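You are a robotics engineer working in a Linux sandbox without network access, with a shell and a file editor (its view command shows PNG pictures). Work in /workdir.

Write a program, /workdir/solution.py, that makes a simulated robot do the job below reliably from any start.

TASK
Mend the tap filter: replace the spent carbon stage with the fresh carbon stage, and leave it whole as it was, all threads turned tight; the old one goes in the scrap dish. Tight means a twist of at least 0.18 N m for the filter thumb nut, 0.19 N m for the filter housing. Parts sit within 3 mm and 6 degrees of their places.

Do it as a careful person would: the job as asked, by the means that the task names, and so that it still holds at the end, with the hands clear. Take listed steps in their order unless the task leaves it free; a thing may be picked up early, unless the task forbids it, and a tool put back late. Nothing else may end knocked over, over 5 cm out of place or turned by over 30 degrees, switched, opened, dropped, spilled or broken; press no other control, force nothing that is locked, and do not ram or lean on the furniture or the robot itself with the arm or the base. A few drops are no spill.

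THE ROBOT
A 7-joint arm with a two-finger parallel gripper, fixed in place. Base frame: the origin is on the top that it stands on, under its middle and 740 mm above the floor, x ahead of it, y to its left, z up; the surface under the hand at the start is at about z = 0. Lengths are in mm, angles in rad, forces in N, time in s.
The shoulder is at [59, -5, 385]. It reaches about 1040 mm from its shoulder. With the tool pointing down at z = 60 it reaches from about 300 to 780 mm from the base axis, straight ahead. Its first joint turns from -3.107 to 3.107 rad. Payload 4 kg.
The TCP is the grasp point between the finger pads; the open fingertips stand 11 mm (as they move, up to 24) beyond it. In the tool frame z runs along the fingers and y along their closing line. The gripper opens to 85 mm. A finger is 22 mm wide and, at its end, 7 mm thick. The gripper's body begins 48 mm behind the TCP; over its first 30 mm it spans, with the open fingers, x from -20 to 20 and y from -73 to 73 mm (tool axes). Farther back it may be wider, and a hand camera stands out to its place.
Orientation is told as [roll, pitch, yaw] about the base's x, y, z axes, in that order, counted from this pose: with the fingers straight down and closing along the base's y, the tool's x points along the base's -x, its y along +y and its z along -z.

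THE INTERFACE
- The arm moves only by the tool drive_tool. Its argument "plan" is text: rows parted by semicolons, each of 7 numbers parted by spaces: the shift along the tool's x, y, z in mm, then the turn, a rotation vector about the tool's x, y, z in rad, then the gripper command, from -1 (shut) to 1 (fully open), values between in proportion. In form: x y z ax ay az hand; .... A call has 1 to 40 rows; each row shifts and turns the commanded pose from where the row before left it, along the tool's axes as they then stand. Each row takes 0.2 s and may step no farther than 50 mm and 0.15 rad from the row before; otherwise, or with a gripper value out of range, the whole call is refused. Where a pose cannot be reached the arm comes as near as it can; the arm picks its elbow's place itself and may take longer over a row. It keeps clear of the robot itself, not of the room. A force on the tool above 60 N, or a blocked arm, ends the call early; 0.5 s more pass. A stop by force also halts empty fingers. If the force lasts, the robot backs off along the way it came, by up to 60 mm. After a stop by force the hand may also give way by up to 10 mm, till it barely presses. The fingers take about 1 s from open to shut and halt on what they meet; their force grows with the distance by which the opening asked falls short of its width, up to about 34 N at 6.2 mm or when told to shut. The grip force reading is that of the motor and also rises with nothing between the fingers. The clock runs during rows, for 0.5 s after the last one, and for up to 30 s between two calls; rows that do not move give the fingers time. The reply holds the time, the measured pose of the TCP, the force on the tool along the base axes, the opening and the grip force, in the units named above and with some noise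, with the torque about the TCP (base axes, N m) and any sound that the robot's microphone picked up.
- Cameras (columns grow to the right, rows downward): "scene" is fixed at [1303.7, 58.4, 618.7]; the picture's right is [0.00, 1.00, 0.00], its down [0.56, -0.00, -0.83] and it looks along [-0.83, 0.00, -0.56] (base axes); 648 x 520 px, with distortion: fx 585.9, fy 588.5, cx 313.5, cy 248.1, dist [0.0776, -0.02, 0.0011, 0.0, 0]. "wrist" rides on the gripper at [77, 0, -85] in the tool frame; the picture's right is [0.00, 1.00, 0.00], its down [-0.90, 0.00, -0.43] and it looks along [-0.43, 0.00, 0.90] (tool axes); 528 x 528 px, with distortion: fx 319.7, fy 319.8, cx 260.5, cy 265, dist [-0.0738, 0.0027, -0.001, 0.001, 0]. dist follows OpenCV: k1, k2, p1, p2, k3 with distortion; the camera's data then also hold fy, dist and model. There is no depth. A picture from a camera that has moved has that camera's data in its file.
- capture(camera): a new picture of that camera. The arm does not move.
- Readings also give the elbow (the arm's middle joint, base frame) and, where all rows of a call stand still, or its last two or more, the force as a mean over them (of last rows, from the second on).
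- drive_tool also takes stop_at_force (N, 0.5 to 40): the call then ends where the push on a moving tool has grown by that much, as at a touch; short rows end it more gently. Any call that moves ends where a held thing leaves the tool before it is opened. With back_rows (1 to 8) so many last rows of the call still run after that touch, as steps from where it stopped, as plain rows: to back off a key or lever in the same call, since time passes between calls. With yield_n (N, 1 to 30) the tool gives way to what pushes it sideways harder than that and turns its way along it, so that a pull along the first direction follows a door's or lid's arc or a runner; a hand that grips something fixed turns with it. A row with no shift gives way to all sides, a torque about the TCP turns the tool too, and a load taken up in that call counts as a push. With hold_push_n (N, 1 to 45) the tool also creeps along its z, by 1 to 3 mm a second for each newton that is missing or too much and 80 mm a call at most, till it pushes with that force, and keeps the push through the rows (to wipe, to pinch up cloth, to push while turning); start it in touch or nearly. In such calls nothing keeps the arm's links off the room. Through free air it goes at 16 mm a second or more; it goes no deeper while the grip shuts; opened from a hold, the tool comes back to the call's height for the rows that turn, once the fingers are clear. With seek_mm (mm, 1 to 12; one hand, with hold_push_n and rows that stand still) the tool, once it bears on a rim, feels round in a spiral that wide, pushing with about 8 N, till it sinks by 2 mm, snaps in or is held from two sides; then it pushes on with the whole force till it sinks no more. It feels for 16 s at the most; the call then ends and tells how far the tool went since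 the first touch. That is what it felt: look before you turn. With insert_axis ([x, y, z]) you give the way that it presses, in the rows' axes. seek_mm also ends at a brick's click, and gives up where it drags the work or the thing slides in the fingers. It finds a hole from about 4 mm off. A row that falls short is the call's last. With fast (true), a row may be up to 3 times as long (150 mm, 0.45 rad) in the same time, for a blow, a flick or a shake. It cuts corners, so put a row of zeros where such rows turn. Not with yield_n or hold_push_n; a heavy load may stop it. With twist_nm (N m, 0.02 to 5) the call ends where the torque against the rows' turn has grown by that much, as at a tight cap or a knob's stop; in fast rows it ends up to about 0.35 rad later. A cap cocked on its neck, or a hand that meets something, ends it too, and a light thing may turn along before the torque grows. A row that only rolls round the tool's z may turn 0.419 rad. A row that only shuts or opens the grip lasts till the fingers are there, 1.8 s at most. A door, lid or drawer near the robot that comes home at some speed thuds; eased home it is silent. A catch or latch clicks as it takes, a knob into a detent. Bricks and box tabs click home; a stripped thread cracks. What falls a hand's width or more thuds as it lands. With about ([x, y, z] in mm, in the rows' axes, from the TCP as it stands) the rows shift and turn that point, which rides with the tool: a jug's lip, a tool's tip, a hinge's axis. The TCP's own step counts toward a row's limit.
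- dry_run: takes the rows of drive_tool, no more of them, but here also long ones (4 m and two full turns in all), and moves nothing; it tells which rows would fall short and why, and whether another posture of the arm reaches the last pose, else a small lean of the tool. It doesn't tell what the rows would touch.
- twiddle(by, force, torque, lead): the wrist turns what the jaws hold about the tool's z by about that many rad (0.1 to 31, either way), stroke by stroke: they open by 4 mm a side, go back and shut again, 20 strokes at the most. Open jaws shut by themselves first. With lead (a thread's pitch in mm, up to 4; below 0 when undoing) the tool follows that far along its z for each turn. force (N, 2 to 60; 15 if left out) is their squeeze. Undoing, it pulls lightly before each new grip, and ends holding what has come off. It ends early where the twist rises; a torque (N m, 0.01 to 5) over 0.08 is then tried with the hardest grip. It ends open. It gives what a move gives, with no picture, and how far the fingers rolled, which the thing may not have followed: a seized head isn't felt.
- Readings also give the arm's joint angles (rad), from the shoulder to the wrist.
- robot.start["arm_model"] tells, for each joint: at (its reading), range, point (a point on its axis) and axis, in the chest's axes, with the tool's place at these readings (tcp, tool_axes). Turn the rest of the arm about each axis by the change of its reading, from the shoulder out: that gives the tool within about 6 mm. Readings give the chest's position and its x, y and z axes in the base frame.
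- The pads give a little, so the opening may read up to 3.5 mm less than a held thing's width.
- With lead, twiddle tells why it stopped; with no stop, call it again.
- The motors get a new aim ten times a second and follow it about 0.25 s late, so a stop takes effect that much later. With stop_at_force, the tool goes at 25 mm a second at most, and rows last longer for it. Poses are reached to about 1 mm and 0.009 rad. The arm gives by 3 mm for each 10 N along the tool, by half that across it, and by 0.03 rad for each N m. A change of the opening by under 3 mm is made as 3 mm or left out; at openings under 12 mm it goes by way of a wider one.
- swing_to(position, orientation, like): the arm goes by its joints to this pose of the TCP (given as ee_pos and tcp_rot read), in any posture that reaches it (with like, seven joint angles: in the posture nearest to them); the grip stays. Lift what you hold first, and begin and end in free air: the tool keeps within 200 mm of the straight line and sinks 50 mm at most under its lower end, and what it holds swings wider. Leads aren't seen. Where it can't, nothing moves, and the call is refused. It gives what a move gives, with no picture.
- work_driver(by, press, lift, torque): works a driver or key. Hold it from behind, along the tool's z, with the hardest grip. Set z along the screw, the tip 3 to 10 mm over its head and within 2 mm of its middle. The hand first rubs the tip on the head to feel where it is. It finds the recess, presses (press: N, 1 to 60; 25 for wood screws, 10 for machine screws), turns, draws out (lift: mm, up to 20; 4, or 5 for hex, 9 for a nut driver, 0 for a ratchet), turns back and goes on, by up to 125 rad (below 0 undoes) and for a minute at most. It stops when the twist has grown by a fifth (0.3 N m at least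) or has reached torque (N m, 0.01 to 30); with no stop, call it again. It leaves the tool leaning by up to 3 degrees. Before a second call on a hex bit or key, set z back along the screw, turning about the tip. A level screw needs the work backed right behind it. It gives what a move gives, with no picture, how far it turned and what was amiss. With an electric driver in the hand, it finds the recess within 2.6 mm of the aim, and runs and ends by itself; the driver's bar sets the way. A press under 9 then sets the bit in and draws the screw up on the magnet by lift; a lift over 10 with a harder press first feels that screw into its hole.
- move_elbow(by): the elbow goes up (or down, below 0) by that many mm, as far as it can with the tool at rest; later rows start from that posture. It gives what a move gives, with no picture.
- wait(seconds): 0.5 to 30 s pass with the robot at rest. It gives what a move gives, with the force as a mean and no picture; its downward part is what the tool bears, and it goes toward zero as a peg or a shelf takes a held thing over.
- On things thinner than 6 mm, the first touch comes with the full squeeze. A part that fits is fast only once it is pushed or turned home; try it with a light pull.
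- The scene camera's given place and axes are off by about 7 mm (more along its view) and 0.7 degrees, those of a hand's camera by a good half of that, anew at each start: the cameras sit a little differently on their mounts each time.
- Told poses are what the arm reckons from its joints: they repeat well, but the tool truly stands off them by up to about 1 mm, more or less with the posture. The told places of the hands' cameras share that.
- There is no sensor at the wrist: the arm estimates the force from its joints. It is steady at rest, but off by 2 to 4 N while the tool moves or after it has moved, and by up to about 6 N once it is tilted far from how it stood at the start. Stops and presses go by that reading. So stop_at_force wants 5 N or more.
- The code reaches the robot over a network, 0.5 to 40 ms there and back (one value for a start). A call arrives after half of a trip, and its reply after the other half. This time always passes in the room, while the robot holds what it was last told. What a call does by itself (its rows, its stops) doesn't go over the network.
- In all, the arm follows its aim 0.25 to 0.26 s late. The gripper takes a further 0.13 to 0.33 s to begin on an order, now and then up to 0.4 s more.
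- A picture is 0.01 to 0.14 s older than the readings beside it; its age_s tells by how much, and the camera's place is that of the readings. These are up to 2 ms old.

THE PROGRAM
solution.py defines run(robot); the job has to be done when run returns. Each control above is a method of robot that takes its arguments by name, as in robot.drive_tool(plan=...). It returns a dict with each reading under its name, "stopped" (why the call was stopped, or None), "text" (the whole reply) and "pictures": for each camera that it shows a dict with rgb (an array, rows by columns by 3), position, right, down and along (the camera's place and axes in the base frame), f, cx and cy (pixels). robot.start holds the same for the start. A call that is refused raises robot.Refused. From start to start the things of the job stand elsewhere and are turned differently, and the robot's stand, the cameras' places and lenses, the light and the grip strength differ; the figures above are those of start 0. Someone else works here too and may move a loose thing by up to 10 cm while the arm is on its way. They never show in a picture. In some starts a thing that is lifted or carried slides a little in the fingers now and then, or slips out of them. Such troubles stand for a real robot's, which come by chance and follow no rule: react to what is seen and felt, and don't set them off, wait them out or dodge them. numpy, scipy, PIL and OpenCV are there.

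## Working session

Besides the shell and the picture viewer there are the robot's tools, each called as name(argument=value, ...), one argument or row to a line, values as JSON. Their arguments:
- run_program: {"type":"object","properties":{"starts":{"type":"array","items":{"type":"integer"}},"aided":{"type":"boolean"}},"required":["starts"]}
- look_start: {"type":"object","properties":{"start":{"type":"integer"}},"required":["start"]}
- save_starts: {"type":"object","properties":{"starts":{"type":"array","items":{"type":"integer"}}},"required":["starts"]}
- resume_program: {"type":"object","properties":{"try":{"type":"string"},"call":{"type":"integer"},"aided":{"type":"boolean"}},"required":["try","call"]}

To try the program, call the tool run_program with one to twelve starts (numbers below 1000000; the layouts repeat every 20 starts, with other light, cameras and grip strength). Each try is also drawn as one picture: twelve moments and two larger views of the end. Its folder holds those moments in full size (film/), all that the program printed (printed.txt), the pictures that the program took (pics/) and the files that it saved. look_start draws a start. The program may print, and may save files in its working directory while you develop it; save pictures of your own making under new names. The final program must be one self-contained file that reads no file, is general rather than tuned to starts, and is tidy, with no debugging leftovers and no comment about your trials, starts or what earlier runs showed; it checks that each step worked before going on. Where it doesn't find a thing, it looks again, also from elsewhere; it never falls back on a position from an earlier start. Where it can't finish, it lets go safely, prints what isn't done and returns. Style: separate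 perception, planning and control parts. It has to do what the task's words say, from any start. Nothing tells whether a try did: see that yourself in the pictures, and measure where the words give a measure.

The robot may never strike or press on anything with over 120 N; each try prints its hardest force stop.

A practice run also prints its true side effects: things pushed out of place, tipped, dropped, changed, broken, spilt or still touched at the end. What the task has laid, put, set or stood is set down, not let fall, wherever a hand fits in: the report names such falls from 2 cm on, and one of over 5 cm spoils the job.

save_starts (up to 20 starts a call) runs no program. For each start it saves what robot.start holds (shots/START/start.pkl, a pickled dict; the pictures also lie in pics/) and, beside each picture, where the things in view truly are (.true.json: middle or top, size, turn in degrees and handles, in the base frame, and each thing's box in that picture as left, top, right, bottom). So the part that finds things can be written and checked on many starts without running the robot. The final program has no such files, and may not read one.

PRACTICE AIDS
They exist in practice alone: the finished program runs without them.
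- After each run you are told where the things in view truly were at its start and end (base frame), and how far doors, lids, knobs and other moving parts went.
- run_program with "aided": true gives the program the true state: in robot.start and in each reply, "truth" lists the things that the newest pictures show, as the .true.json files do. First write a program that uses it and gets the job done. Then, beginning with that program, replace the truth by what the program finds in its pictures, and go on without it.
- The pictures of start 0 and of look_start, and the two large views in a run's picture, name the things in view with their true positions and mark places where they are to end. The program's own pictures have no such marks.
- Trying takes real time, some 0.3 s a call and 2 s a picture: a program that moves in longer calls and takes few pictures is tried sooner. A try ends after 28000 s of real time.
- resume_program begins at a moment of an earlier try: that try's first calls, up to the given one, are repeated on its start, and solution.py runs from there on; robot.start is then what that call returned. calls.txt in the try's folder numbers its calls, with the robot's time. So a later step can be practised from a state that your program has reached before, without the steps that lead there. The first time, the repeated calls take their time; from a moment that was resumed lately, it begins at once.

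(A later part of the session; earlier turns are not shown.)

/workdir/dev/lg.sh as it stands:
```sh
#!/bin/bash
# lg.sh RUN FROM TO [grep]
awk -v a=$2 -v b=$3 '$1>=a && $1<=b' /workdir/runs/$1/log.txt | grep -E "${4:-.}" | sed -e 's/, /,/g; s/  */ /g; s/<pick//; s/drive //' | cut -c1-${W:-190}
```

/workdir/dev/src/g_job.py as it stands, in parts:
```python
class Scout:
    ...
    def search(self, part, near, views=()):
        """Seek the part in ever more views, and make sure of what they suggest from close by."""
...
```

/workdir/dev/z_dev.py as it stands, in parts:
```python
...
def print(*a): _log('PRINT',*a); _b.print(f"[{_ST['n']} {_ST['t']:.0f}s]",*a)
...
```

run_program(
  starts=[0,9,10,11,1,2],
  aided=true,
)

```text
start 0: the program ran to its end; ended at 877 s after 520 calls; force stops 0; side effects: none; picture: runs/016_start0/film.png
truly, at the start (base frame, mm): filter foot middle [514.0, 173.0, 62.0], turned -48.0 degrees; mineral stage middle [495.0, 160.0, 36.0], turned -48.0 degrees; fresh carbon stage middle [672.0, -2.0, 12.0], turned -101.0 degrees; sediment stage middle [495.0, 160.0, 84.0], turned -48.0 degrees; filter thumb nut middle [495.0, 160.0, 103.0], turned -48.0 degrees; filter housing middle [495.0, 160.0, 83.0], turned -48.0 degrees; spent carbon stage middle [495.0, 160.0, 60.0], turned -48.0 degrees; filter scrap top [758.0, 174.0, 5.0], turned -36.0 degrees; leaflet middle [577.0, 444.0, 133.0], turned 9.0 degrees
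truly, at the end (base frame, mm): filter foot middle [507.0, 170.0, 62.0], turned -49.0 degrees; mineral stage middle [488.0, 158.0, 36.0], turned -49.0 degrees; fresh carbon stage middle [488.0, 157.0, 60.0], turned 153.0 degrees; sediment stage middle [488.0, 158.0, 84.0], turned -1.0 degrees; filter thumb nut middle [487.0, 158.0, 103.0], turned -105.0 degrees; filter housing middle [487.0, 158.0, 83.0], turned -5.0 degrees; spent carbon stage middle [760.0, 173.0, 17.0], turned 89.0 degrees; filter scrap top [758.0, 174.0, 5.0], turned -36.0 degrees; leaflet middle [577.0, 444.0, 133.0], turned 9.0 degrees; scrap dish middle [758.0, 174.0, 13.0], turned -36.0 degrees
[463 754s] Housing: it has slid in the fingers.
[520 877s] The filter is mended.

start 9: the program ran to its end; ended at 861 s after 490 calls; force stops 0; side effects: none; picture: runs/016_start9/film.png
truly, at the start (base frame, mm): filter foot middle [605.0, -190.0, 62.0], turned 141.0 degrees; mineral stage middle [622.0, -175.0, 36.0], turned 141.0 degrees; fresh carbon stage middle [401.0, -236.0, 12.0], turned -51.0 degrees; sediment stage middle [622.0, -175.0, 84.0], turned 141.0 degrees; filter housing middle [622.0, -175.0, 83.0], turned 141.0 degrees; spent carbon stage middle [622.0, -175.0, 60.0], turned 141.0 degrees; filter scrap top [345.0, -121.0, 5.0], turned 144.0 degrees; scrap dish middle [345.0, -121.0, 13.0], turned 144.0 degrees
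truly, at the end (base frame, mm): filter foot middle [607.0, -191.0, 62.0], turned 140.0 degrees; mineral stage middle [625.0, -175.0, 36.0], turned 140.0 degrees; fresh carbon stage middle [625.0, -176.0, 60.0], turned 50.0 degrees; sediment stage middle [625.0, -175.0, 84.0], turned 162.0 degrees; filter housing middle [625.0, -176.0, 83.0], turned -46.0 degrees; spent carbon stage middle [346.0, -119.0, 17.0], turned 128.0 degrees; filter scrap top [345.0, -121.0, 5.0], turned 144.0 degrees; scrap dish middle [345.0, -121.0, 13.0], turned 144.0 degrees
[490 861s] The filter is mended.

start 10: the program ran to its end; ended at 870 s after 518 calls; force stops 0; side effects: none; picture: runs/016_start10/film.png
truly, at the start (base frame, mm): filter foot middle [386.0, 299.0, 62.0], turned 60.0 degrees; mineral stage middle [404.0, 284.0, 36.0], turned 60.0 degrees; fresh carbon stage middle [459.0, 447.0, 12.0], turned 91.0 degrees; sediment stage middle [404.0, 284.0, 84.0], turned 60.0 degrees; filter housing middle [404.0, 284.0, 83.0], turned 60.0 degrees; spent carbon stage middle [404.0, 284.0, 60.0], turned 60.0 degrees; filter scrap top [606.0, 580.0, 5.0], turned 82.0 degrees; leaflet middle [209.0, 621.0, 133.0], turned 38.0 degrees; scrap dish middle [606.0, 580.0, 13.0], turned 82.0 degrees
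truly, at the end (base frame, mm): filter foot middle [386.0, 302.0, 62.0], turned 55.0 degrees; mineral stage middle [403.0, 285.0, 36.0], turned 54.0 degrees; fresh carbon stage middle [403.0, 286.0, 60.0], turned -20.0 degrees; sediment stage middle [402.0, 285.0, 84.0], turned 10.0 degrees; filter housing middle [403.0, 286.0, 83.0], turned 96.0 degrees; spent carbon stage middle [610.0, 581.0, 17.0], turned 80.0 degrees; filter scrap top [606.0, 580.0, 5.0], turned 82.0 degrees; leaflet middle [209.0, 621.0, 133.0], turned 38.0 degrees
[361 485s] Sediment stage: stopped in row 5: the held thing left the tool; the commanded pose is now the measured one.
[518 870s] The filter is mended.

start 11: the program ran to its end; ended at 825 s after 473 calls; force stops 0; side effects: none; picture: runs/016_start11/film.png
truly, at the start (base frame, mm): filter foot middle [634.0, -238.0, 62.0], turned -179.0 degrees; mineral stage middle [638.0, -215.0, 36.0], turned -179.0 degrees; fresh carbon stage middle [464.0, -102.0, 12.0], turned -108.0 degrees; sediment stage middle [638.0, -215.0, 84.0], turned -179.0 degrees; filter thumb nut middle [638.0, -215.0, 103.0], turned -179.0 degrees; filter housing middle [638.0, -215.0, 83.0], turned -179.0 degrees; spent carbon stage middle [638.0, -215.0, 60.0], turned -179.0 degrees; filter scrap top [345.0, -36.0, 5.0], turned 104.0 degrees; leaflet middle [355.0, -411.0, 133.0], turned 145.0 degrees; scrap dish middle [345.0, -36.0, 13.0], turned 104.0 degrees
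truly, at the end (base frame, mm): filter foot middle [634.0, -237.0, 62.0], turned 178.0 degrees; mineral stage middle [639.0, -215.0, 36.0], turned 178.0 degrees; fresh carbon stage middle [638.0, -216.0, 60.0], turned 10.0 degrees; sediment stage middle [639.0, -215.0, 84.0], turned 178.0 degrees; filter thumb nut middle [638.0, -215.0, 103.0], turned -46.0 degrees; filter housing middle [638.0, -215.0, 83.0], turned -138.0 degrees; spent carbon stage middle [343.0, -35.0, 17.0], turned 76.0 degrees; filter scrap top [345.0, -36.0, 5.0], turned 104.0 degrees; leaflet middle [355.0, -411.0, 133.0], turned 145.0 degrees
[473 825s] The filter is mended.

start 1: the program ran to its end; ended at 1542 s after 1031 calls; force stops 1, the hardest at 75 N; side effects: none; picture: runs/016_start1/film.png
truly, at the start (base frame, mm): filter foot middle [424.0, 214.0, 62.0], turned 66.0 degrees; mineral stage middle [443.0, 201.0, 36.0], turned 66.0 degrees; fresh carbon stage middle [589.0, 288.0, 12.0], turned 10.0 degrees; sediment stage middle [443.0, 201.0, 84.0], turned 66.0 degrees; filter housing middle [443.0, 201.0, 83.0], turned 66.0 degrees; spent carbon stage middle [443.0, 201.0, 60.0], turned 66.0 degrees; filter scrap top [642.0, 446.0, 5.0], turned 40.0 degrees; leaflet middle [346.0, 561.0, 133.0], turned 27.0 degrees
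truly, at the end (base frame, mm): filter foot middle [562.0, 307.0, 62.0], turned 32.0 degrees; mineral stage middle [571.0, 286.0, 36.0], turned 32.0 degrees; fresh carbon stage middle [572.0, 286.0, 60.0], turned -65.0 degrees; sediment stage middle [572.0, 286.0, 84.0], turned 37.0 degrees; filter thumb nut middle [571.0, 286.0, 103.0], turned -66.0 degrees; filter housing middle [619.0, 108.0, 59.0], turned -25.0 degrees; spent carbon stage middle [644.0, 444.0, 17.0], turned -175.0 degrees; filter scrap top [642.0, 446.0, 5.0], turned 40.0 degrees
[336 442s] Fresh carbon stage: it has slid in the fingers.
[460 662s] Thumb nut: it is not seen on its thread.
[672 1121s] Thumb nut: it does not turn tight.
[696 1150s] Thumb nut: it has slid in the fingers.
[762 1237s] Thumb nut: the thumb nut is nowhere to be seen.
[827 1313s] Thumb nut: the thumb nut is nowhere to be seen.
[945 1444s] Thumb nut: the thumb nut is nowhere to be seen.
[1027 1538s] Thumb nut: the thumb nut is nowhere to be seen.
[1029 1540s] Stopped: too many mishaps with the thumb nut.
[1029 1540s] Not done: screw the thumb nut tight; screw the housing tight; take the hand away.

start 2: the program ran to its end; ended at 850 s after 476 calls; force stops 0; side effects: none; picture: runs/016_start2/film.png
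truly, at the start (base frame, mm): filter foot middle [407.0, 295.0, 62.0], turned 4.0 degrees; mineral stage middle [405.0, 273.0, 36.0], turned 4.0 degrees; fresh carbon stage middle [473.0, 443.0, 12.0], turned -124.0 degrees; sediment stage middle [405.0, 273.0, 84.0], turned 4.0 degrees; filter thumb nut middle [405.0, 273.0, 103.0], turned 4.0 degrees; filter housing middle [405.0, 273.0, 83.0], turned 4.0 degrees; spent carbon stage middle [405.0, 273.0, 60.0], turned 4.0 degrees; filter scrap top [654.0, 443.0, 5.0], turned 19.0 degrees
truly, at the end (base frame, mm): filter foot middle [407.0, 293.0, 62.0], turned -1.0 degrees; mineral stage middle [403.0, 271.0, 36.0], turned -1.0 degrees; fresh carbon stage middle [404.0, 270.0, 60.0], turned 111.0 degrees; sediment stage middle [403.0, 272.0, 84.0], turned 0.0 degrees; filter thumb nut middle [403.0, 271.0, 103.0], turned 129.0 degrees; filter housing middle [403.0, 271.0, 83.0], turned 60.0 degrees; spent carbon stage middle [651.0, 444.0, 17.0], turned 168.0 degrees; filter scrap top [654.0, 443.0, 5.0], turned 19.0 degrees; scrap dish middle [654.0, 443.0, 13.0], turned 19.0 degrees; leaflet middle [324.0, 640.0, 133.0], turned 64.0 degrees
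[476 850s] The filter is mended.
```

```bash
cd /workdir; cp solution.py dev/sol_016.py; W=185 dev/lg.sh 016_start1 425 500 'take \[|track|feel|screw|rise|lower_onto [TF]|fit_held|PRINT|twidd|wind|comes|shut_f' | grep -v "PIC\|rest<" | head -60
```

```text
 425 550.2 feel<lower_onto<slide_down_rod p [443.8,201.3,133.0] r [0.005,-0.002,-0.525] F [-1.4,-0.3,-1.5] tq -0.09 g 30.8 j [-0.7,1.4] {'stop_at_force': 6.0} stopped in row 3: the forc
 425 550.2 lower_onto False goal [443.6,201.3,129.6] at [443.8,201.3,133.0]
 430 553.5 fit_held thumb nut slid=False 0.57 [-0.6,-0.2,26.1] ax [0.0,0.002,-1.0] was [-0.6,-0.2,26.1] T [443.0,200.0,128.0] tilt 0 yaw -119.0 TH [-0.5,-0.4,25.7]
 430 553.5 track_foot 0.87 [443.7,200.2,0.0] T [443.0,201.0,36.0] 66.0
 432 555.3 feel<lower_onto<slide_down_rod p [443.1,200.5,141.0] r [0.004,0.0,-0.527] F [-1.6,0.5,1.0] tq -0.14 g 30.8 j [-0.7,1.5] {'stop_at_force': 7.0}
 433 557.3 feel<lower_onto<slide_down_rod p [443.1,200.9,132.2] r [0.004,-0.002,-0.527] F [-1.0,-0.2,0.5] tq -0.06 g 30.8 j [-0.7,1.4] {'stop_at_force': 6.0} stopped in row 8: the force
 433 557.3 lower_onto False goal [443.3,200.6,129.6] at [443.1,200.9,132.2]
 434 558.8 feel<lower_onto<slide_down_rod p [442.7,201.1,129.0] r [0.004,0.0,-0.527] F [0.0,-0.3,1.3] tq -0.15 g 30.8 j [-0.7,1.4] {'stop_at_force': 6.0} stopped in row 5: the force on 
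 434 558.8 lower_onto True goal [443.1,200.9,129.6] at [442.7,201.1,129.0]
 435 559.7 rise<thread_takes<put_on_rod p [442.7,201.1,129.0] r [0.005,0.0,-0.527] F [-0.8,0.4,5.0] tq -0.16 g 30.8 j [-0.7,1.4] 
 436 565.8 screw<thread_takes<put_on_rod p [443.8,200.2,128.0] r [0.0,-0.002,1.93] F [-3.8,1.7,4.9] tq -0.09 g 31.2 j [0.3,-1.3] 
 437 566.7 rise<thread_takes<put_on_rod p [443.8,200.1,128.0] r [0.0,-0.002,1.93] F [-1.5,3.2,-2.6] tq -0.09 g 31.2 j [0.3,-1.3] 
 438 567.7 rise<comes_free<thread_takes p [443.2,198.1,128.5] r [0.007,0.007,1.923] F [-0.1,-2.7,-15.4] tq -0.16 g 31.2 j [0.3,-1.3] 
 439 568.6 rise<comes_free<thread_takes p [443.7,198.4,128.4] r [0.007,0.005,1.925] F [-3.8,-4.1,-5.6] tq -0.09 g 31.2 j [0.3,-1.3] 
 439 568.6 comes_free False
 440 632.0 twidd wind<tighten<put_on_rod p [445.5,213.1,126.8] r [0.011,0.014,-0.171] F [-1.9,-0.9,-1.2] tq -0.25 g 46.0 j [0.9,-3.0] {'by': 31.0,'force': 22.0,'torque': 0.3,'lead': 1.2
 441 634.9 screw<wind<tighten p [445.4,213.0,127.1] r [-0.005,-0.014,2.814] F [-1.0,-0.4,-1.7] tq -0.15 g 46.0 j [-0.1,-1.0] 
 441 634.9 wind (14.661,False)
 443 636.8 screw<regrip<tighten p [445.0,212.2,127.3] r [-0.012,-0.005,-2.63] F [-0.9,-0.8,0.2] tq -0.11 g 46.0 j [-0.4,-0.3] 
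 445 637.8 track_foot 0.30 [443.7,200.2,0.0] T [445.0,213.0,36.0] 48.0
 460 661.7 track thumb nut False (0.78,0.78) [445.6,212.6,99.0] ax [0.0,0.0,1.0] T [445.0,213.0,107.0] tilt 0 yaw -99.0
 460 661.7 PRINT Thumb nut: it is not seen on its thread.
 467 668.6 track_foot 0.83 [446.0,213.0,0.0] T [445.0,213.0,36.0] 48.0
 467 668.6 track thumb nut True (0.73,0.73) [445.8,212.8,99.9] ax [0.0,0.0,1.0] T [445.0,213.0,107.0] tilt 0 yaw -99.0
 469 672.1 feel<take p [446.1,212.9,124.2] r [0.0,0.002,2.351] F [-1.6,0.9,0.4] tq -0.13 g 50.0 j [-0.1,-1.4] {'stop_at_force': 9.0}
 472 674.5 set_fingers<shut_fingers<take p [446.1,212.9,124.7] r [-0.002,0.002,2.358] F [-1.4,-0.0,0.4] tq -0.14 g 31.6 j [-0.1,-1.4] 
 475 676.6 take [-0.2,-0.1,24.8] ax [0.002,-0.002,-1.0]
 476 678.9 screw<unscrew<draw_off_rod p [446.1,213.2,124.6] r [0.0,0.002,2.854] F [-1.5,0.6,0.8] tq -0.06 g 31.6 j [-0.2,-1.1] 
 477 679.9 rise<unscrew<draw_off_rod p [446.1,213.1,124.6] r [0.0,0.002,2.854] F [-0.3,1.0,-4.9] tq -0.04 g 31.2 j [-0.2,-1.1] 
 478 682.8 screw<unscrew<draw_off_rod p [445.4,213.4,124.9] r [0.002,0.002,-0.932] F [-1.3,3.2,-6.2] tq 0.01 g 31.2 j [-0.9,0.9] {'twist_nm': 0.35}
 479 683.7 rise<comes_free<unscrew p [445.4,213.2,125.0] r [0.002,0.003,-0.93] F [-0.2,3.3,-10.6] tq 0.02 g 31.2 j [-0.9,0.9] 
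 480 684.6 rise<comes_free<unscrew p [445.5,213.3,124.9] r [0.002,0.003,-0.93] F [-3.8,2.4,-6.3] tq 0.03 g 31.2 j [-0.9,0.9] 
 480 684.6 comes_free False
 481 685.5 rise<unscrew<draw_off_rod p [445.5,213.3,124.9] r [0.005,0.004,-0.93] F [-3.3,1.9,0.1] tq 0.03 g 31.2 j [-0.9,0.9] 
 482 686.8 set_fingers<regrip<unscrew p [446.0,212.7,124.6] r [-0.005,0.0,-0.936] F [-1.9,0.6,-0.7] tq -0.11 g 45.2 j [-0.9,0.9] 
 483 689.8 screw<regrip<unscrew p [445.3,212.6,124.2] r [-0.004,0.0,1.944] F [-1.4,0.0,-0.6] tq -0.16 g 45.2 j [0.3,-1.4] 
 485 690.8 track_foot 0.77 [446.2,213.2,0.0] T [446.0,213.0,36.0] 48.0
 485 690.8 track thumb nut True (0.5,0.5) [445.7,213.0,100.7] ax [0.0,0.0,1.0] T [445.0,213.0,108.0] tilt 0 yaw 71.0
 486 691.6 move<regrip<unscrew p [445.6,212.5,124.3] r [-0.003,0.0,1.949] F [-1.3,0.0,-0.6] tq -0.16 g 45.2 j [0.3,-1.4] 
 487 693.4 set_fingers<regrip<unscrew p [445.9,212.6,124.4] r [-0.003,0.0,1.949] F [-1.1,0.0,-0.6] tq -0.15 g 31.6 j [0.3,-1.4] 
 489 695.4 rise<unscrew<draw_off_rod p [445.9,212.6,124.4] r [-0.003,0.0,1.949] F [0.3,0.8,-9.2] tq -0.14 g 31.6 j [0.3,-1.4] 
 490 699.5 screw<unscrew<draw_off_rod p [445.5,213.7,125.2] r [0.0,0.0,-0.934] F [-2.0,1.8,-6.2] tq -0.13 g 31.6 j [-0.6,1.1] {'twist_nm': 0.35}
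 491 700.4 rise<comes_free<unscrew p [445.4,213.5,125.3] r [0.0,0.002,-0.934] F [-0.9,2.7,-11.0] tq -0.14 g 31.6 j [-0.6,1.1] 
 492 701.4 rise<comes_free<unscrew p [445.5,213.7,125.2] r [-0.002,0.002,-0.935] F [-1.1,2.0,-7.0] tq -0.12 g 31.6 j [-0.6,1.1] 
 492 701.4 comes_free False
 493 702.3 rise<unscrew<draw_off_rod p [445.5,213.7,125.2] r [-0.003,0.0,-0.935] F [-2.2,1.3,0.0] tq -0.11 g 31.6 j [-0.6,1.1] 
 494 703.4 set_fingers<regrip<unscrew p [446.4,213.0,124.6] r [-0.003,0.0,-0.935] F [-1.9,-0.3,-1.5] tq -0.13 g 45.6 j [-0.6,1.1] 
 495 706.6 screw<regrip<unscrew p [446.3,213.0,125.0] r [0.004,0.0,1.943] F [-0.6,0.0,-0.6] tq -0.08 g 45.6 j [0.4,-1.3] 
 497 707.6 track_foot 0.78 [446.1,213.2,0.0] T [446.0,213.0,36.0] 48.0
 497 707.6 track thumb nut True (0.61,0.61) [446.1,213.2,100.7] ax [0.0,0.0,1.0] T [445.0,213.0,109.0] tilt 0 yaw -94.0
 498 708.4 move<regrip<unscrew p [446.0,213.0,124.9] r [0.001,0.0,1.946] F [-1.0,0.4,-1.0] tq -0.08 g 45.6 j [0.4,-1.3] 
 499 709.7 set_fingers<regrip<unscrew p [446.0,213.0,125.0] r [0.0,0.0,1.948] F [-1.1,0.4,-0.7] tq -0.06 g 31.2 j [0.4,-1.3] 
```

View /workdir/runs/016_start1/film.png

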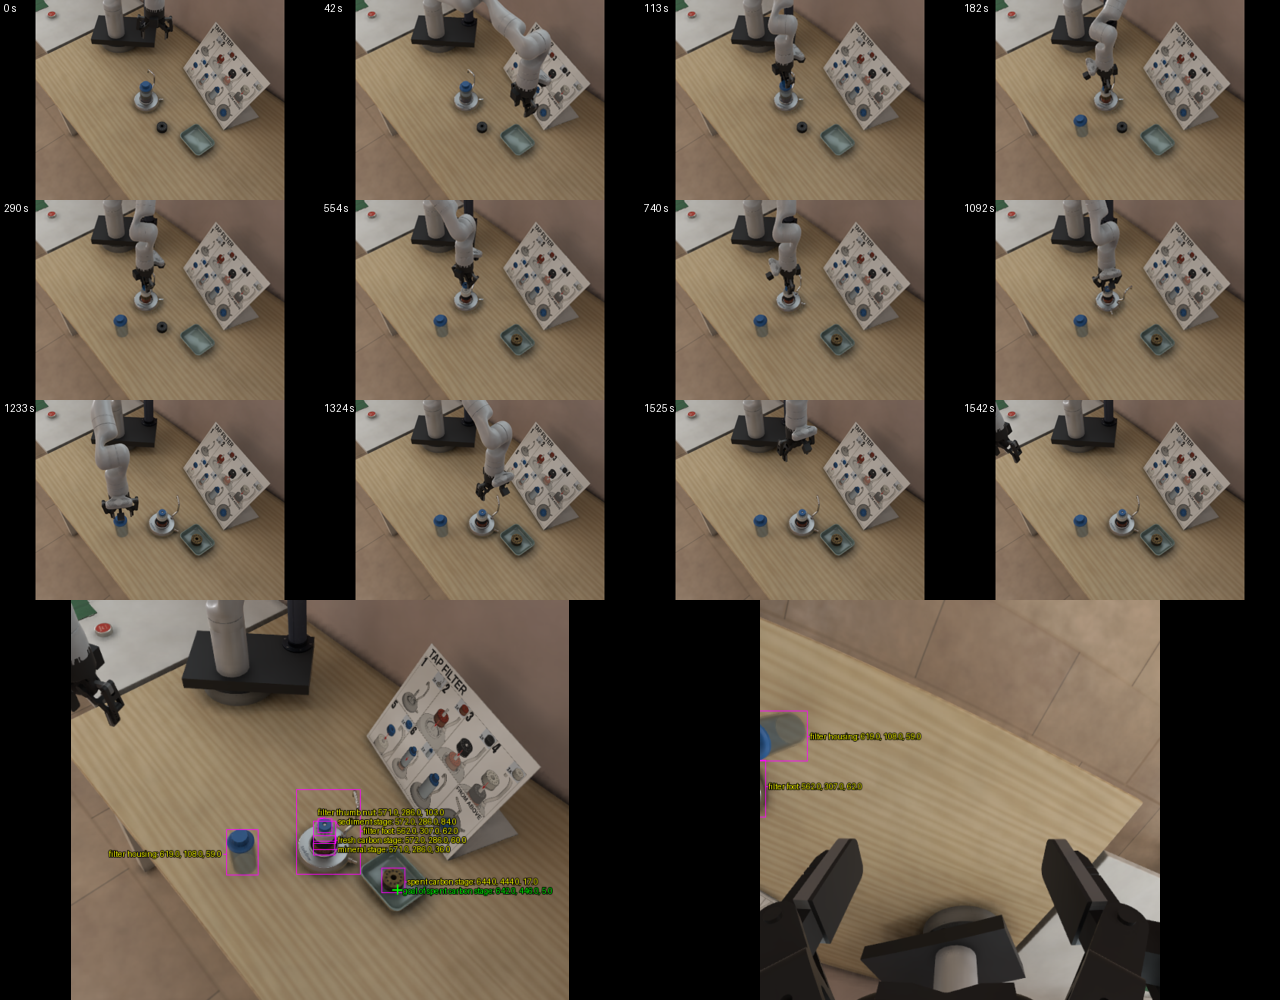

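```bash
cd /workdir && W=170 dev/lg.sh 016_start1 560 712 'track|rise|lower_onto [TF]|fit_held|PRINT|twidd|wind|comes_free [TF]|bears|screw<(thr|bear|uns)|travel<' | grep -v "PIC\|rest<" | sed 's/ r \[[^]]*\]//; s/<put_on_rod//; s/ax \[0.0,0.0,1.0\]//' | head -100
```

```text
 562 919.9 twidd wind<tighten p [446.3,211.1,121.2] F [-1.0,-0.6,-1.0] tq -0.06 g 46.8 j [0.8,-2.9] {'by': 31.0,'force': 22.0,'torque'
 563 922.6 screw<wind<tighten p [446.7,211.5,121.3] F [-0.8,-0.7,0.4] tq -0.14 g 46.8 j [-0.1,-0.9] 
 563 922.6 wind (16.232,False)
 567 925.4 track_foot 0.83 [446.2,211.0,0.0] T [446.0,211.0,36.0] 46.0
 567 925.4 track thumb nut True (0.54,0.54) [446.3,210.9,96.8]  T [446.0,211.0,104.0] tilt 0 yaw 180.0
 571 947.5 twidd wind<tighten p [446.1,211.2,121.1] F [-2.3,0.2,0.9] tq -0.13 g 46.0 j [0.6,-2.8] {'by': 31.0,'force': 22.0,'torque': 0.3,'
 572 950.1 screw<wind<tighten p [446.3,210.7,121.2] F [-1.0,-0.2,-0.9] tq -0.09 g 46.0 j [-0.2,-0.9] 
 572 950.1 wind (3.159,True)
 576 952.8 track_foot 0.85 [446.0,211.0,0.0] T [446.0,211.0,36.0] 46.0
 576 952.8 track thumb nut True (0.61,0.61) [446.1,210.9,96.2]  T [446.0,211.0,103.0] tilt 0 yaw -47.0
 580 957.2 screw<bears_twist<tighten p [445.6,210.9,121.2] F [-1.7,-1.1,0.2] tq 0.13 g 32.0 j [-0.3,-0.4] 
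 581 957.9 screw<bears_twist<tighten p [445.6,210.9,121.1] F [-1.4,-0.7,-0.3] tq -0.03 g 32.0 j [-0.3,-0.4] 
 582 958.6 screw<bears_twist<tighten p [445.5,210.8,120.9] F [-0.4,-0.1,0.2] tq 0.05 g 31.6 j [-0.3,-0.5] 
 583 959.3 screw<bears_twist<tighten p [445.7,210.9,120.6] F [-3.3,-0.8,0.5] tq 0.07 g 31.6 j [-0.3,-0.5] 
 584 960.0 screw<bears_twist<tighten p [446.1,211.1,120.6] F [-3.6,-0.5,0.2] tq -0.02 g 31.2 j [-0.3,-0.5] 
 585 961.5 screw<bears_twist<tighten p [446.3,211.1,120.9] F [0.5,-0.1,-0.4] tq -0.23 g 31.2 j [-0.3,-0.6] 
 586 962.2 screw<bears_twist<tighten p [445.8,210.7,120.9] F [1.3,-1.9,0.0] tq -0.05 g 30.8 j [-0.3,-0.6] 
 587 963.0 screw<bears_twist<tighten p [445.4,210.6,120.7] F [-0.9,-3.0,-0.3] tq -0.16 g 30.8 j [-0.3,-0.6] 
 587 963.0 bears_twist False
 588 984.5 twidd wind<tighten p [443.6,209.8,119.7] F [-1.4,0.3,-0.4] tq -0.05 g 46.8 j [0.1,-1.4] {'by': 31.0,'force': 22.0,'torque': 0.3,'
 589 986.0 screw<wind<tighten p [444.2,209.1,120.1] F [-2.1,0.2,-1.5] tq -0.12 g 46.8 j [-0.2,-0.4] 
 589 986.0 wind (1.885,True)
 593 988.4 track_foot 0.86 [444.4,208.5,0.0] T [444.0,209.0,36.0] 5.0
 593 988.4 track thumb nut True (0.59,0.59) [444.4,208.5,96.1]  T [444.0,209.0,103.0] tilt 0 yaw -91.0
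 597 992.8 screw<bears_twist<tighten p [444.6,208.7,121.1] F [-2.4,2.7,-0.9] tq 0.2 g 31.2 j [-0.3,-0.3] 
 598 993.5 screw<bears_twist<tighten p [445.0,208.3,121.0] F [-1.7,2.3,0.7] tq 0.13 g 31.2 j [-0.3,-0.4] 
 599 994.2 screw<bears_twist<tighten p [444.7,208.3,121.0] F [-0.8,0.0,-0.1] tq 0.33 g 31.2 j [-0.3,-0.4] 
 600 994.9 screw<bears_twist<tighten p [444.8,208.5,120.8] F [-1.5,-0.4,0.2] tq 0.31 g 31.6 j [-0.2,-0.4] 
 601 995.6 screw<bears_twist<tighten p [444.7,208.4,120.6] F [-1.0,-0.4,0.1] tq 0.16 g 31.6 j [-0.2,-0.5] 
 602 996.3 screw<bears_twist<tighten p [444.6,208.4,120.5] F [-1.5,0.7,-0.5] tq 0.1 g 31.6 j [-0.2,-0.5] 
 603 997.1 screw<bears_twist<tighten p [444.6,208.1,120.4] F [-1.7,-0.1,0.0] tq 0.18 g 32.0 j [-0.2,-0.5] 
 604 997.8 screw<bears_twist<tighten p [444.3,208.0,120.4] F [-2.2,-0.6,0.0] tq 0.11 g 32.0 j [-0.2,-0.5] 
 604 997.8 bears_twist False
 605 1028.4 twidd wind<tighten p [444.3,208.5,120.2] F [-2.7,-1.0,1.6] tq -0.13 g 47.2 j [0.0,-0.9] {'by': 31.0,'force': 22.0,'torque': 0.3,'
 606 1029.6 screw<wind<tighten p [443.7,209.2,120.7] F [-1.9,-0.5,-0.4] tq -0.1 g 47.2 j [-0.2,-0.3] 
 606 1029.6 wind (3.543,True)
 610 1032.0 track_foot 0.88 [443.4,209.0,0.0] T [443.0,209.0,36.0] -15.0
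 610 1032.0 track thumb nut True (0.56,0.56) [443.5,208.9,96.2]  T [443.0,209.0,103.0] tilt 0 yaw -114.0
 614 1036.4 screw<bears_twist<tighten p [443.4,209.1,121.5] F [-1.3,-0.6,-0.5] tq 0.16 g 31.6 j [-0.2,-0.3] 
 615 1037.1 screw<bears_twist<tighten p [443.4,209.2,121.3] F [-1.5,0.0,0.7] tq 0.18 g 32.0 j [-0.2,-0.3] 
 616 1037.8 screw<bears_twist<tighten p [443.4,209.1,121.1] F [-2.6,-0.7,-0.3] tq 0.22 g 32.0 j [-0.2,-0.3] 
 617 1038.5 screw<bears_twist<tighten p [443.1,208.9,120.8] F [-2.6,-1.9,-0.9] tq 0.1 g 32.0 j [-0.2,-0.4] 
 618 1040.0 screw<bears_twist<tighten p [443.0,208.9,120.6] F [-1.5,-0.4,-1.1] tq -0.25 g 31.6 j [-0.2,-0.4] 
 619 1040.7 screw<bears_twist<tighten p [442.6,208.8,120.6] F [-0.9,0.1,-2.6] tq 0.21 g 31.6 j [-0.2,-0.4] 
 620 1041.4 screw<bears_twist<tighten p [443.1,208.9,120.6] F [-2.0,-1.1,-3.8] tq 0.03 g 31.6 j [-0.1,-0.4] 
 621 1042.1 screw<bears_twist<tighten p [443.0,208.9,120.7] F [-1.5,-0.1,-3.1] tq 0.05 g 31.2 j [-0.1,-0.5] 
 621 1042.1 bears_twist False
 622 1055.0 twidd wind<tighten p [444.1,209.4,119.7] F [-1.7,-0.1,0.5] tq -0.02 g 46.8 j [-0.1,-0.5] {'by': 31.0,'force': 22.0,'torque'
 623 1056.0 screw<wind<tighten p [443.6,209.3,120.4] F [-1.8,0.5,-1.7] tq -0.17 g 46.8 j [-0.2,-0.2] 
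 623 1056.0 wind (0.035,True)
 627 1058.4 track_foot 0.88 [443.8,209.4,0.0] T [444.0,209.0,36.0] -16.0
 627 1058.4 track thumb nut True (0.56,0.56) [443.8,209.3,96.3]  T [443.0,210.0,103.0] tilt 0 yaw -115.0
 631 1062.5 screw<bears_twist<tighten p [443.2,209.4,121.4] F [-0.9,-1.7,-0.8] tq 0.19 g 31.6 j [-0.2,-0.3] 
 632 1063.2 screw<bears_twist<tighten p [443.1,209.4,121.1] F [-2.1,-0.2,-0.6] tq 0.32 g 31.6 j [-0.2,-0.3] 
 633 1063.9 screw<bears_twist<tighten p [443.1,209.4,121.0] F [-0.9,-1.0,-0.7] tq 0.28 g 32.0 j [-0.2,-0.3] 
 634 1065.4 screw<bears_twist<tighten p [442.8,209.2,120.7] F [-1.7,0.2,-0.2] tq 0.28 g 32.0 j [-0.2,-0.3] 
 635 1066.1 screw<bears_twist<tighten p [442.9,209.3,120.7] F [-2.1,0.7,-2.5] tq 0.19 g 32.0 j [-0.2,-0.4] 
 636 1066.8 screw<bears_twist<tighten p [443.0,209.3,120.8] F [-1.6,0.0,-3.8] tq 0.08 g 31.6 j [-0.2,-0.4] 
 637 1067.5 screw<bears_twist<tighten p [443.1,209.4,120.8] F [-0.7,0.5,-4.2] tq -0.07 g 31.6 j [-0.1,-0.4] 
 638 1068.2 screw<bears_twist<tighten p [442.9,209.4,120.8] F [-1.7,-0.7,-3.7] tq 0.03 g 31.6 j [-0.1,-0.5] 
 638 1068.2 bears_twist False
 639 1081.0 twidd wind<tighten p [443.4,209.6,119.7] F [0.0,-0.7,0.2] tq -0.12 g 46.8 j [-0.1,-0.5] {'by': 31.0,'force': 22.0,'torque': 0
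 640 1081.9 screw<wind<tighten p [443.2,209.8,120.1] F [-1.0,-0.5,0.0] tq -0.11 g 46.8 j [-0.2,-0.1] 
 640 1081.9 wind (0.035,True)
 644 1084.3 track_foot 0.85 [444.1,209.6,0.0] T [444.0,210.0,36.0] -15.0
 644 1084.3 track thumb nut True (0.57,0.57) [444.2,209.5,96.1]  T [444.0,210.0,103.0] tilt 0 yaw -114.0
 648 1088.4 screw<bears_twist<tighten p [444.1,209.5,120.7] F [-1.2,-0.6,-1.1] tq -0.13 g 31.6 j [-0.2,-0.2] 
 649 1089.1 screw<bears_twist<tighten p [444.0,209.5,120.5] F [-1.0,-1.4,-0.5] tq 0.15 g 31.6 j [-0.2,-0.3] 
 650 1090.5 screw<bears_twist<tighten p [443.7,209.4,120.5] F [-2.6,-1.6,0.7] tq 0.12 g 32.0 j [-0.2,-0.3] 
 651 1092.0 screw<bears_twist<tighten p [443.6,209.3,120.6] F [-1.5,-0.4,0.2] tq 0.05 g 32.0 j [-0.2,-0.3] 
 652 1092.7 screw<bears_twist<tighten p [443.8,209.4,120.6] F [-2.5,-1.0,1.0] tq 0.01 g 32.0 j [-0.2,-0.4] 
 653 1093.4 screw<bears_twist<tighten p [444.1,209.5,120.6] F [-1.7,0.3,-0.1] tq 0.08 g 31.6 j [-0.1,-0.4] 
 654 1094.1 screw<bears_twist<tighten p [443.9,209.4,120.7] F [-1.4,0.4,-0.5] tq 0.1 g 31.6 j [-0.1,-0.4] 
 655 1094.8 screw<bears_twist<tighten p [443.8,209.5,120.7] F [-0.4,-0.8,-0.9] tq 0.11 g 31.2 j [-0.1,-0.4] 
 655 1094.8 bears_twist False
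 656 1107.2 twidd wind<tighten p [443.5,209.4,119.6] F [-2.1,-1.0,-0.8] tq -0.12 g 46.8 j [-0.1,-0.5] {'by': 31.0,'force': 22.0,'torque':
 657 1108.1 screw<wind<tighten p [443.2,209.7,120.1] F [-1.0,-0.8,0.1] tq -0.21 g 46.8 j [-0.2,-0.1] 
 657 1108.1 wind (0.035,True)
 661 1110.5 track_foot 0.83 [444.7,209.5,0.0] T [444.0,210.0,36.0] -15.0
 661 1110.5 track thumb nut True (0.59,0.59) [444.7,209.4,96.0]  T [444.0,210.0,103.0] tilt 0 yaw -113.0
 665 1114.9 screw<bears_twist<tighten p [444.8,209.6,120.9] F [-0.6,-0.7,-1.5] tq 0.17 g 31.6 j [-0.2,-0.2] 
 666 1115.6 screw<bears_twist<tighten p [444.7,209.6,120.7] F [0.2,0.2,-0.4] tq -0.01 g 31.6 j [-0.2,-0.3] 
 667 1116.3 screw<bears_twist<tighten p [444.7,209.6,120.6] F [-1.5,0.1,-1.2] tq 0.2 g 32.0 j [-0.2,-0.3] 
 668 1117.0 screw<bears_twist<tighten p [444.7,209.6,120.5] F [-2.3,0.6,0.1] tq 0.23 g 32.0 j [-0.2,-0.3] 
 669 1117.7 screw<bears_twist<tighten p [444.6,209.5,120.4] F [-2.5,0.3,-0.1] tq 0.11 g 31.6 j [-0.1,-0.4] 
 670 1119.2 screw<bears_twist<tighten p [444.2,209.4,120.4] F [-1.9,1.4,-1.3] tq 0.1 g 31.6 j [-0.1,-0.4] 
 671 1119.9 screw<bears_twist<tighten p [444.6,209.5,120.4] F [-2.9,-0.8,-1.1] tq 0.03 g 31.6 j [-0.1,-0.4] 
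 672 1120.6 screw<bears_twist<tighten p [445.1,209.7,120.5] F [-1.3,-0.9,-1.5] tq -0.11 g 31.2 j [-0.1,-0.4] 
 672 1120.6 bears_twist False
 672 1120.6 PRINT Thumb nut: it does not turn tight.
 676 1127.8 move<travel<hover_over p [445.0,209.6,171.3] F [-1.3,0.1,-0.4] tq -0.07 g 50.0 j [0.1,-1.2] 
 677 1128.6 move<travel<hover_over p [444.7,209.5,171.0] F [-1.3,0.5,-0.5] tq -0.13 g 50.0 j [0.1,-1.2] 
 679 1129.6 track_foot 0.79 [444.9,209.7,0.0] T [444.0,210.0,36.0] -15.0
 679 1129.6 track thumb nut True (0.67,0.67) [444.7,209.5,96.0]  T [444.0,210.0,103.0] tilt 0 yaw -114.0
 688 1141.1 screw<unscrew<draw_off_rod p [445.0,209.2,120.7] F [-1.6,1.0,-3.9] tq -0.13 g 31.2 j [-0.0,-0.8] 
 689 1142.0 rise<unscrew<draw_off_rod p [445.2,209.2,120.7] F [1.3,0.3,-9.6] tq -0.13 g 31.2 j [-0.0,-0.8] 
 690 1144.9 screw<unscrew<draw_off_rod p [443.8,209.1,120.7] F [-1.3,-0.2,-10.5] tq -0.34 g 31.6 j [-0.7,1.0] {'twist_nm': 0.35}
 691 1145.8 rise<comes_free<unscrew p [444.3,209.7,122.2] F [-0.8,-0.7,-16.0] tq -0.28 g 31.6 j [-0.7,1.0] 
 691 1145.8 comes_free True
 693 1147.8 move<travel<hover_over_rod p [444.4,209.3,164.5] F [-2.8,0.5,-19.3] tq -0.22 g 31.6 j [-0.7,1.1] 
```

```bash
cd /workdir && for s in 0 9 10 11 2; do echo == $s; W=250 dev/lg.sh 016_start$s 300 2000 'twidd|wind \(|bears|track (thumb|hous)|track_foot|rise<comes_free<thread' | grep -A4 -B1 -E "twidd|rise<comes" | python3 -c "
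import sys,re
for l in sys.stdin:
    if 'twidd' in l: print('\n  TW',re.search(r'p (\S+)',l)[1],end=' ')
    elif 'wind (' in l: print(l.split()[-1],end=' ')
    elif 'track_foot' in l: print('foot',l.split()[3],l.split()[-2],l.split()[-1],end=' ')
    elif 'track ' in l: m=re.search(r'\((\S+),\S+\) \[.*?,.*?,(.*?)\].*T \[.*?,.*?,(.*?)\]',l); print('like',m[1],'z',m[2],'T',m[3],end=' ')
    elif 'rise<' in l: print('\n pull',re.search(r'F (\S+)',l)[1],end='')
"; echo; grep "screw<bears" runs/016_start$s/log.txt | awk '{for(i=1;i<=NF;i++) if($i=="tq") printf "%s:%s ",$1,$(i+1)}'; echo; done
```

```text
== 0
foot 0.77 [495.0,160.0,36.0] -49.0 
 pull [1.7,3.5,-9.5]
 pull [-0.5,1.3,-2.4]
  TW [495.1,160.0,125.5] (14.486,False) foot 0.85 [495.0,160.0,36.0] -49.0 like 0.57 z 100.6 T 108.0 
  TW [494.5,159.9,122.2] (16.232,False) foot 0.88 [495.0,160.0,36.0] -49.0 like 0.63 z 97.1 T 104.0 
  TW [494.4,160.0,120.9] (4.346,True) foot 0.88 [495.0,160.0,36.0] -49.0 like 0.55 z 96.6 T 103.0 foot 0.96 [488.0,158.0,36.0] -49.0 
 pull [0.3,1.9,-7.6]
 pull [-2.0,1.2,0.4]
  TW [488.1,157.0,150.7] (9.774,True) foot 0.94 [488.0,158.0,36.0] -49.0 like 0.85 z 24.7 T 83.0 
429:0.37 430:0.39 431:0.34 432:0.27 511:0.53 512:0.65 513:0.54 514:0.57 
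== 9
foot 0.84 [625.0,-175.0,36.0] 144.0 
 pull [4.5,-0.3,-7.5]
 pull [1.7,0.7,-1.9]
  TW [623.6,-175.0,125.4] (14.137,False) foot 0.77 [625.0,-175.0,36.0] 144.0 like 0.61 z 99.0 T 108.0 
  TW [623.8,-175.5,120.7] (15.882,False) foot 0.81 [625.0,-175.0,36.0] 144.0 like 0.56 z 96.8 T 104.0 
  TW [623.5,-176.3,122.2] (4.887,True) foot 0.79 [625.0,-175.0,36.0] 144.0 like 0.66 z 95.5 T 103.0 foot 0.91 [625.0,-175.0,36.0] 142.0 
 pull [5.0,0.2,-6.0]
 pull [1.1,0.4,0.1]
  TW [623.1,-176.2,150.1] (9.425,True) foot 0.82 [625.0,-175.0,36.0] 142.0 like 0.84 z 23.8 T 83.0 
437:0.16 438:0.33 439:0.3 440:0.36 441:0.28 481:0.13 482:0.27 483:0.47 484:0.7 
== 10
foot 0.83 [404.0,284.0,36.0] 60.0 
 pull [0.3,0.1,-15.8]
 pull [-2.6,-3.6,-5.8]
  TW [402.5,285.7,124.8] (14.661,False) foot 0.89 [403.0,285.0,36.0] 57.0 like 0.57 z 99.9 T 107.0 
  TW [403.3,285.6,121.7] (16.232,False) foot 0.91 [403.0,285.0,36.0] 57.0 like 0.53 z 96.9 T 104.0 
  TW [402.8,285.2,120.8] (3.019,True) foot 0.89 [403.0,285.0,36.0] 57.0 like 0.57 z 96.3 T 103.0 foot 0.90 [403.0,285.0,36.0] 57.0 
 pull [0.9,3.4,-8.0]
 pull [-1.9,1.8,0.6]
  TW [403.2,285.0,149.8] (8.43,True) foot 0.89 [403.0,285.0,36.0] 56.0 like 0.84 z 24.2 T 83.0 
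466:0.52 467:0.48 468:0.29 469:0.37 509:0.47 510:0.81 511:0.94 512:0.83 
== 11
foot 0.90 [639.0,-215.0,36.0] -179.0 
 pull [3.2,-1.2,-11.2]
 pull [0.2,0.2,-3.8]
  TW [638.3,-215.2,126.5] (14.137,False) foot 0.72 [639.0,-215.0,36.0] -179.0 like 0.69 z 99.7 T 107.0 
  TW [638.4,-215.4,122.7] (15.708,False) foot 0.73 [639.0,-215.0,36.0] -179.0 like 0.72 z 97.1 T 104.0 
  TW [638.7,-214.7,121.5] (4.259,True) foot 0.73 [639.0,-215.0,36.0] -179.0 like 0.69 z 95.9 T 103.0 foot 0.91 [639.0,-215.0,36.0] -179.0 
 pull [3.3,1.3,-9.1]
 pull [0.1,2.4,-1.4]
  TW [638.6,-214.6,151.3] (8.796,True) foot 0.84 [639.0,-215.0,36.0] 180.0 like 0.85 z 24.5 T 83.0 
421:0.31 422:0.39 423:0.45 424:0.46 464:0.2 465:0.16 466:0.65 467:0.47 
== 2
foot 0.81 [404.0,272.0,36.0] 4.0 
 pull [0.3,1.4,-14.6]
 pull [-1.9,-3.1,-5.5]
  TW [403.5,270.9,125.9] (14.661,False) foot 0.91 [403.0,271.0,36.0] 3.0 like 0.57 z 99.3 T 107.0 
  TW [404.1,270.7,122.3] (16.232,False) foot 0.85 [403.0,271.0,36.0] 3.0 like 0.59 z 97.1 T 104.0 
  TW [403.3,270.7,121.5] (4.451,True) foot 0.87 [403.0,271.0,36.0] 3.0 like 0.54 z 96.1 T 103.0 foot 0.91 [403.0,271.0,36.0] 2.0 
 pull [0.8,3.4,-9.7]
 pull [-0.4,0.7,-1.4]
  TW [403.3,271.4,149.6] (9.058,True) foot 0.92 [403.0,271.0,36.0] -1.0 like 0.81 z 24.2 T 83.0 
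424:0.44 425:0.49 426:0.37 427:0.33 467:0.31 468:0.31 469:0.35 470:0.56 
```

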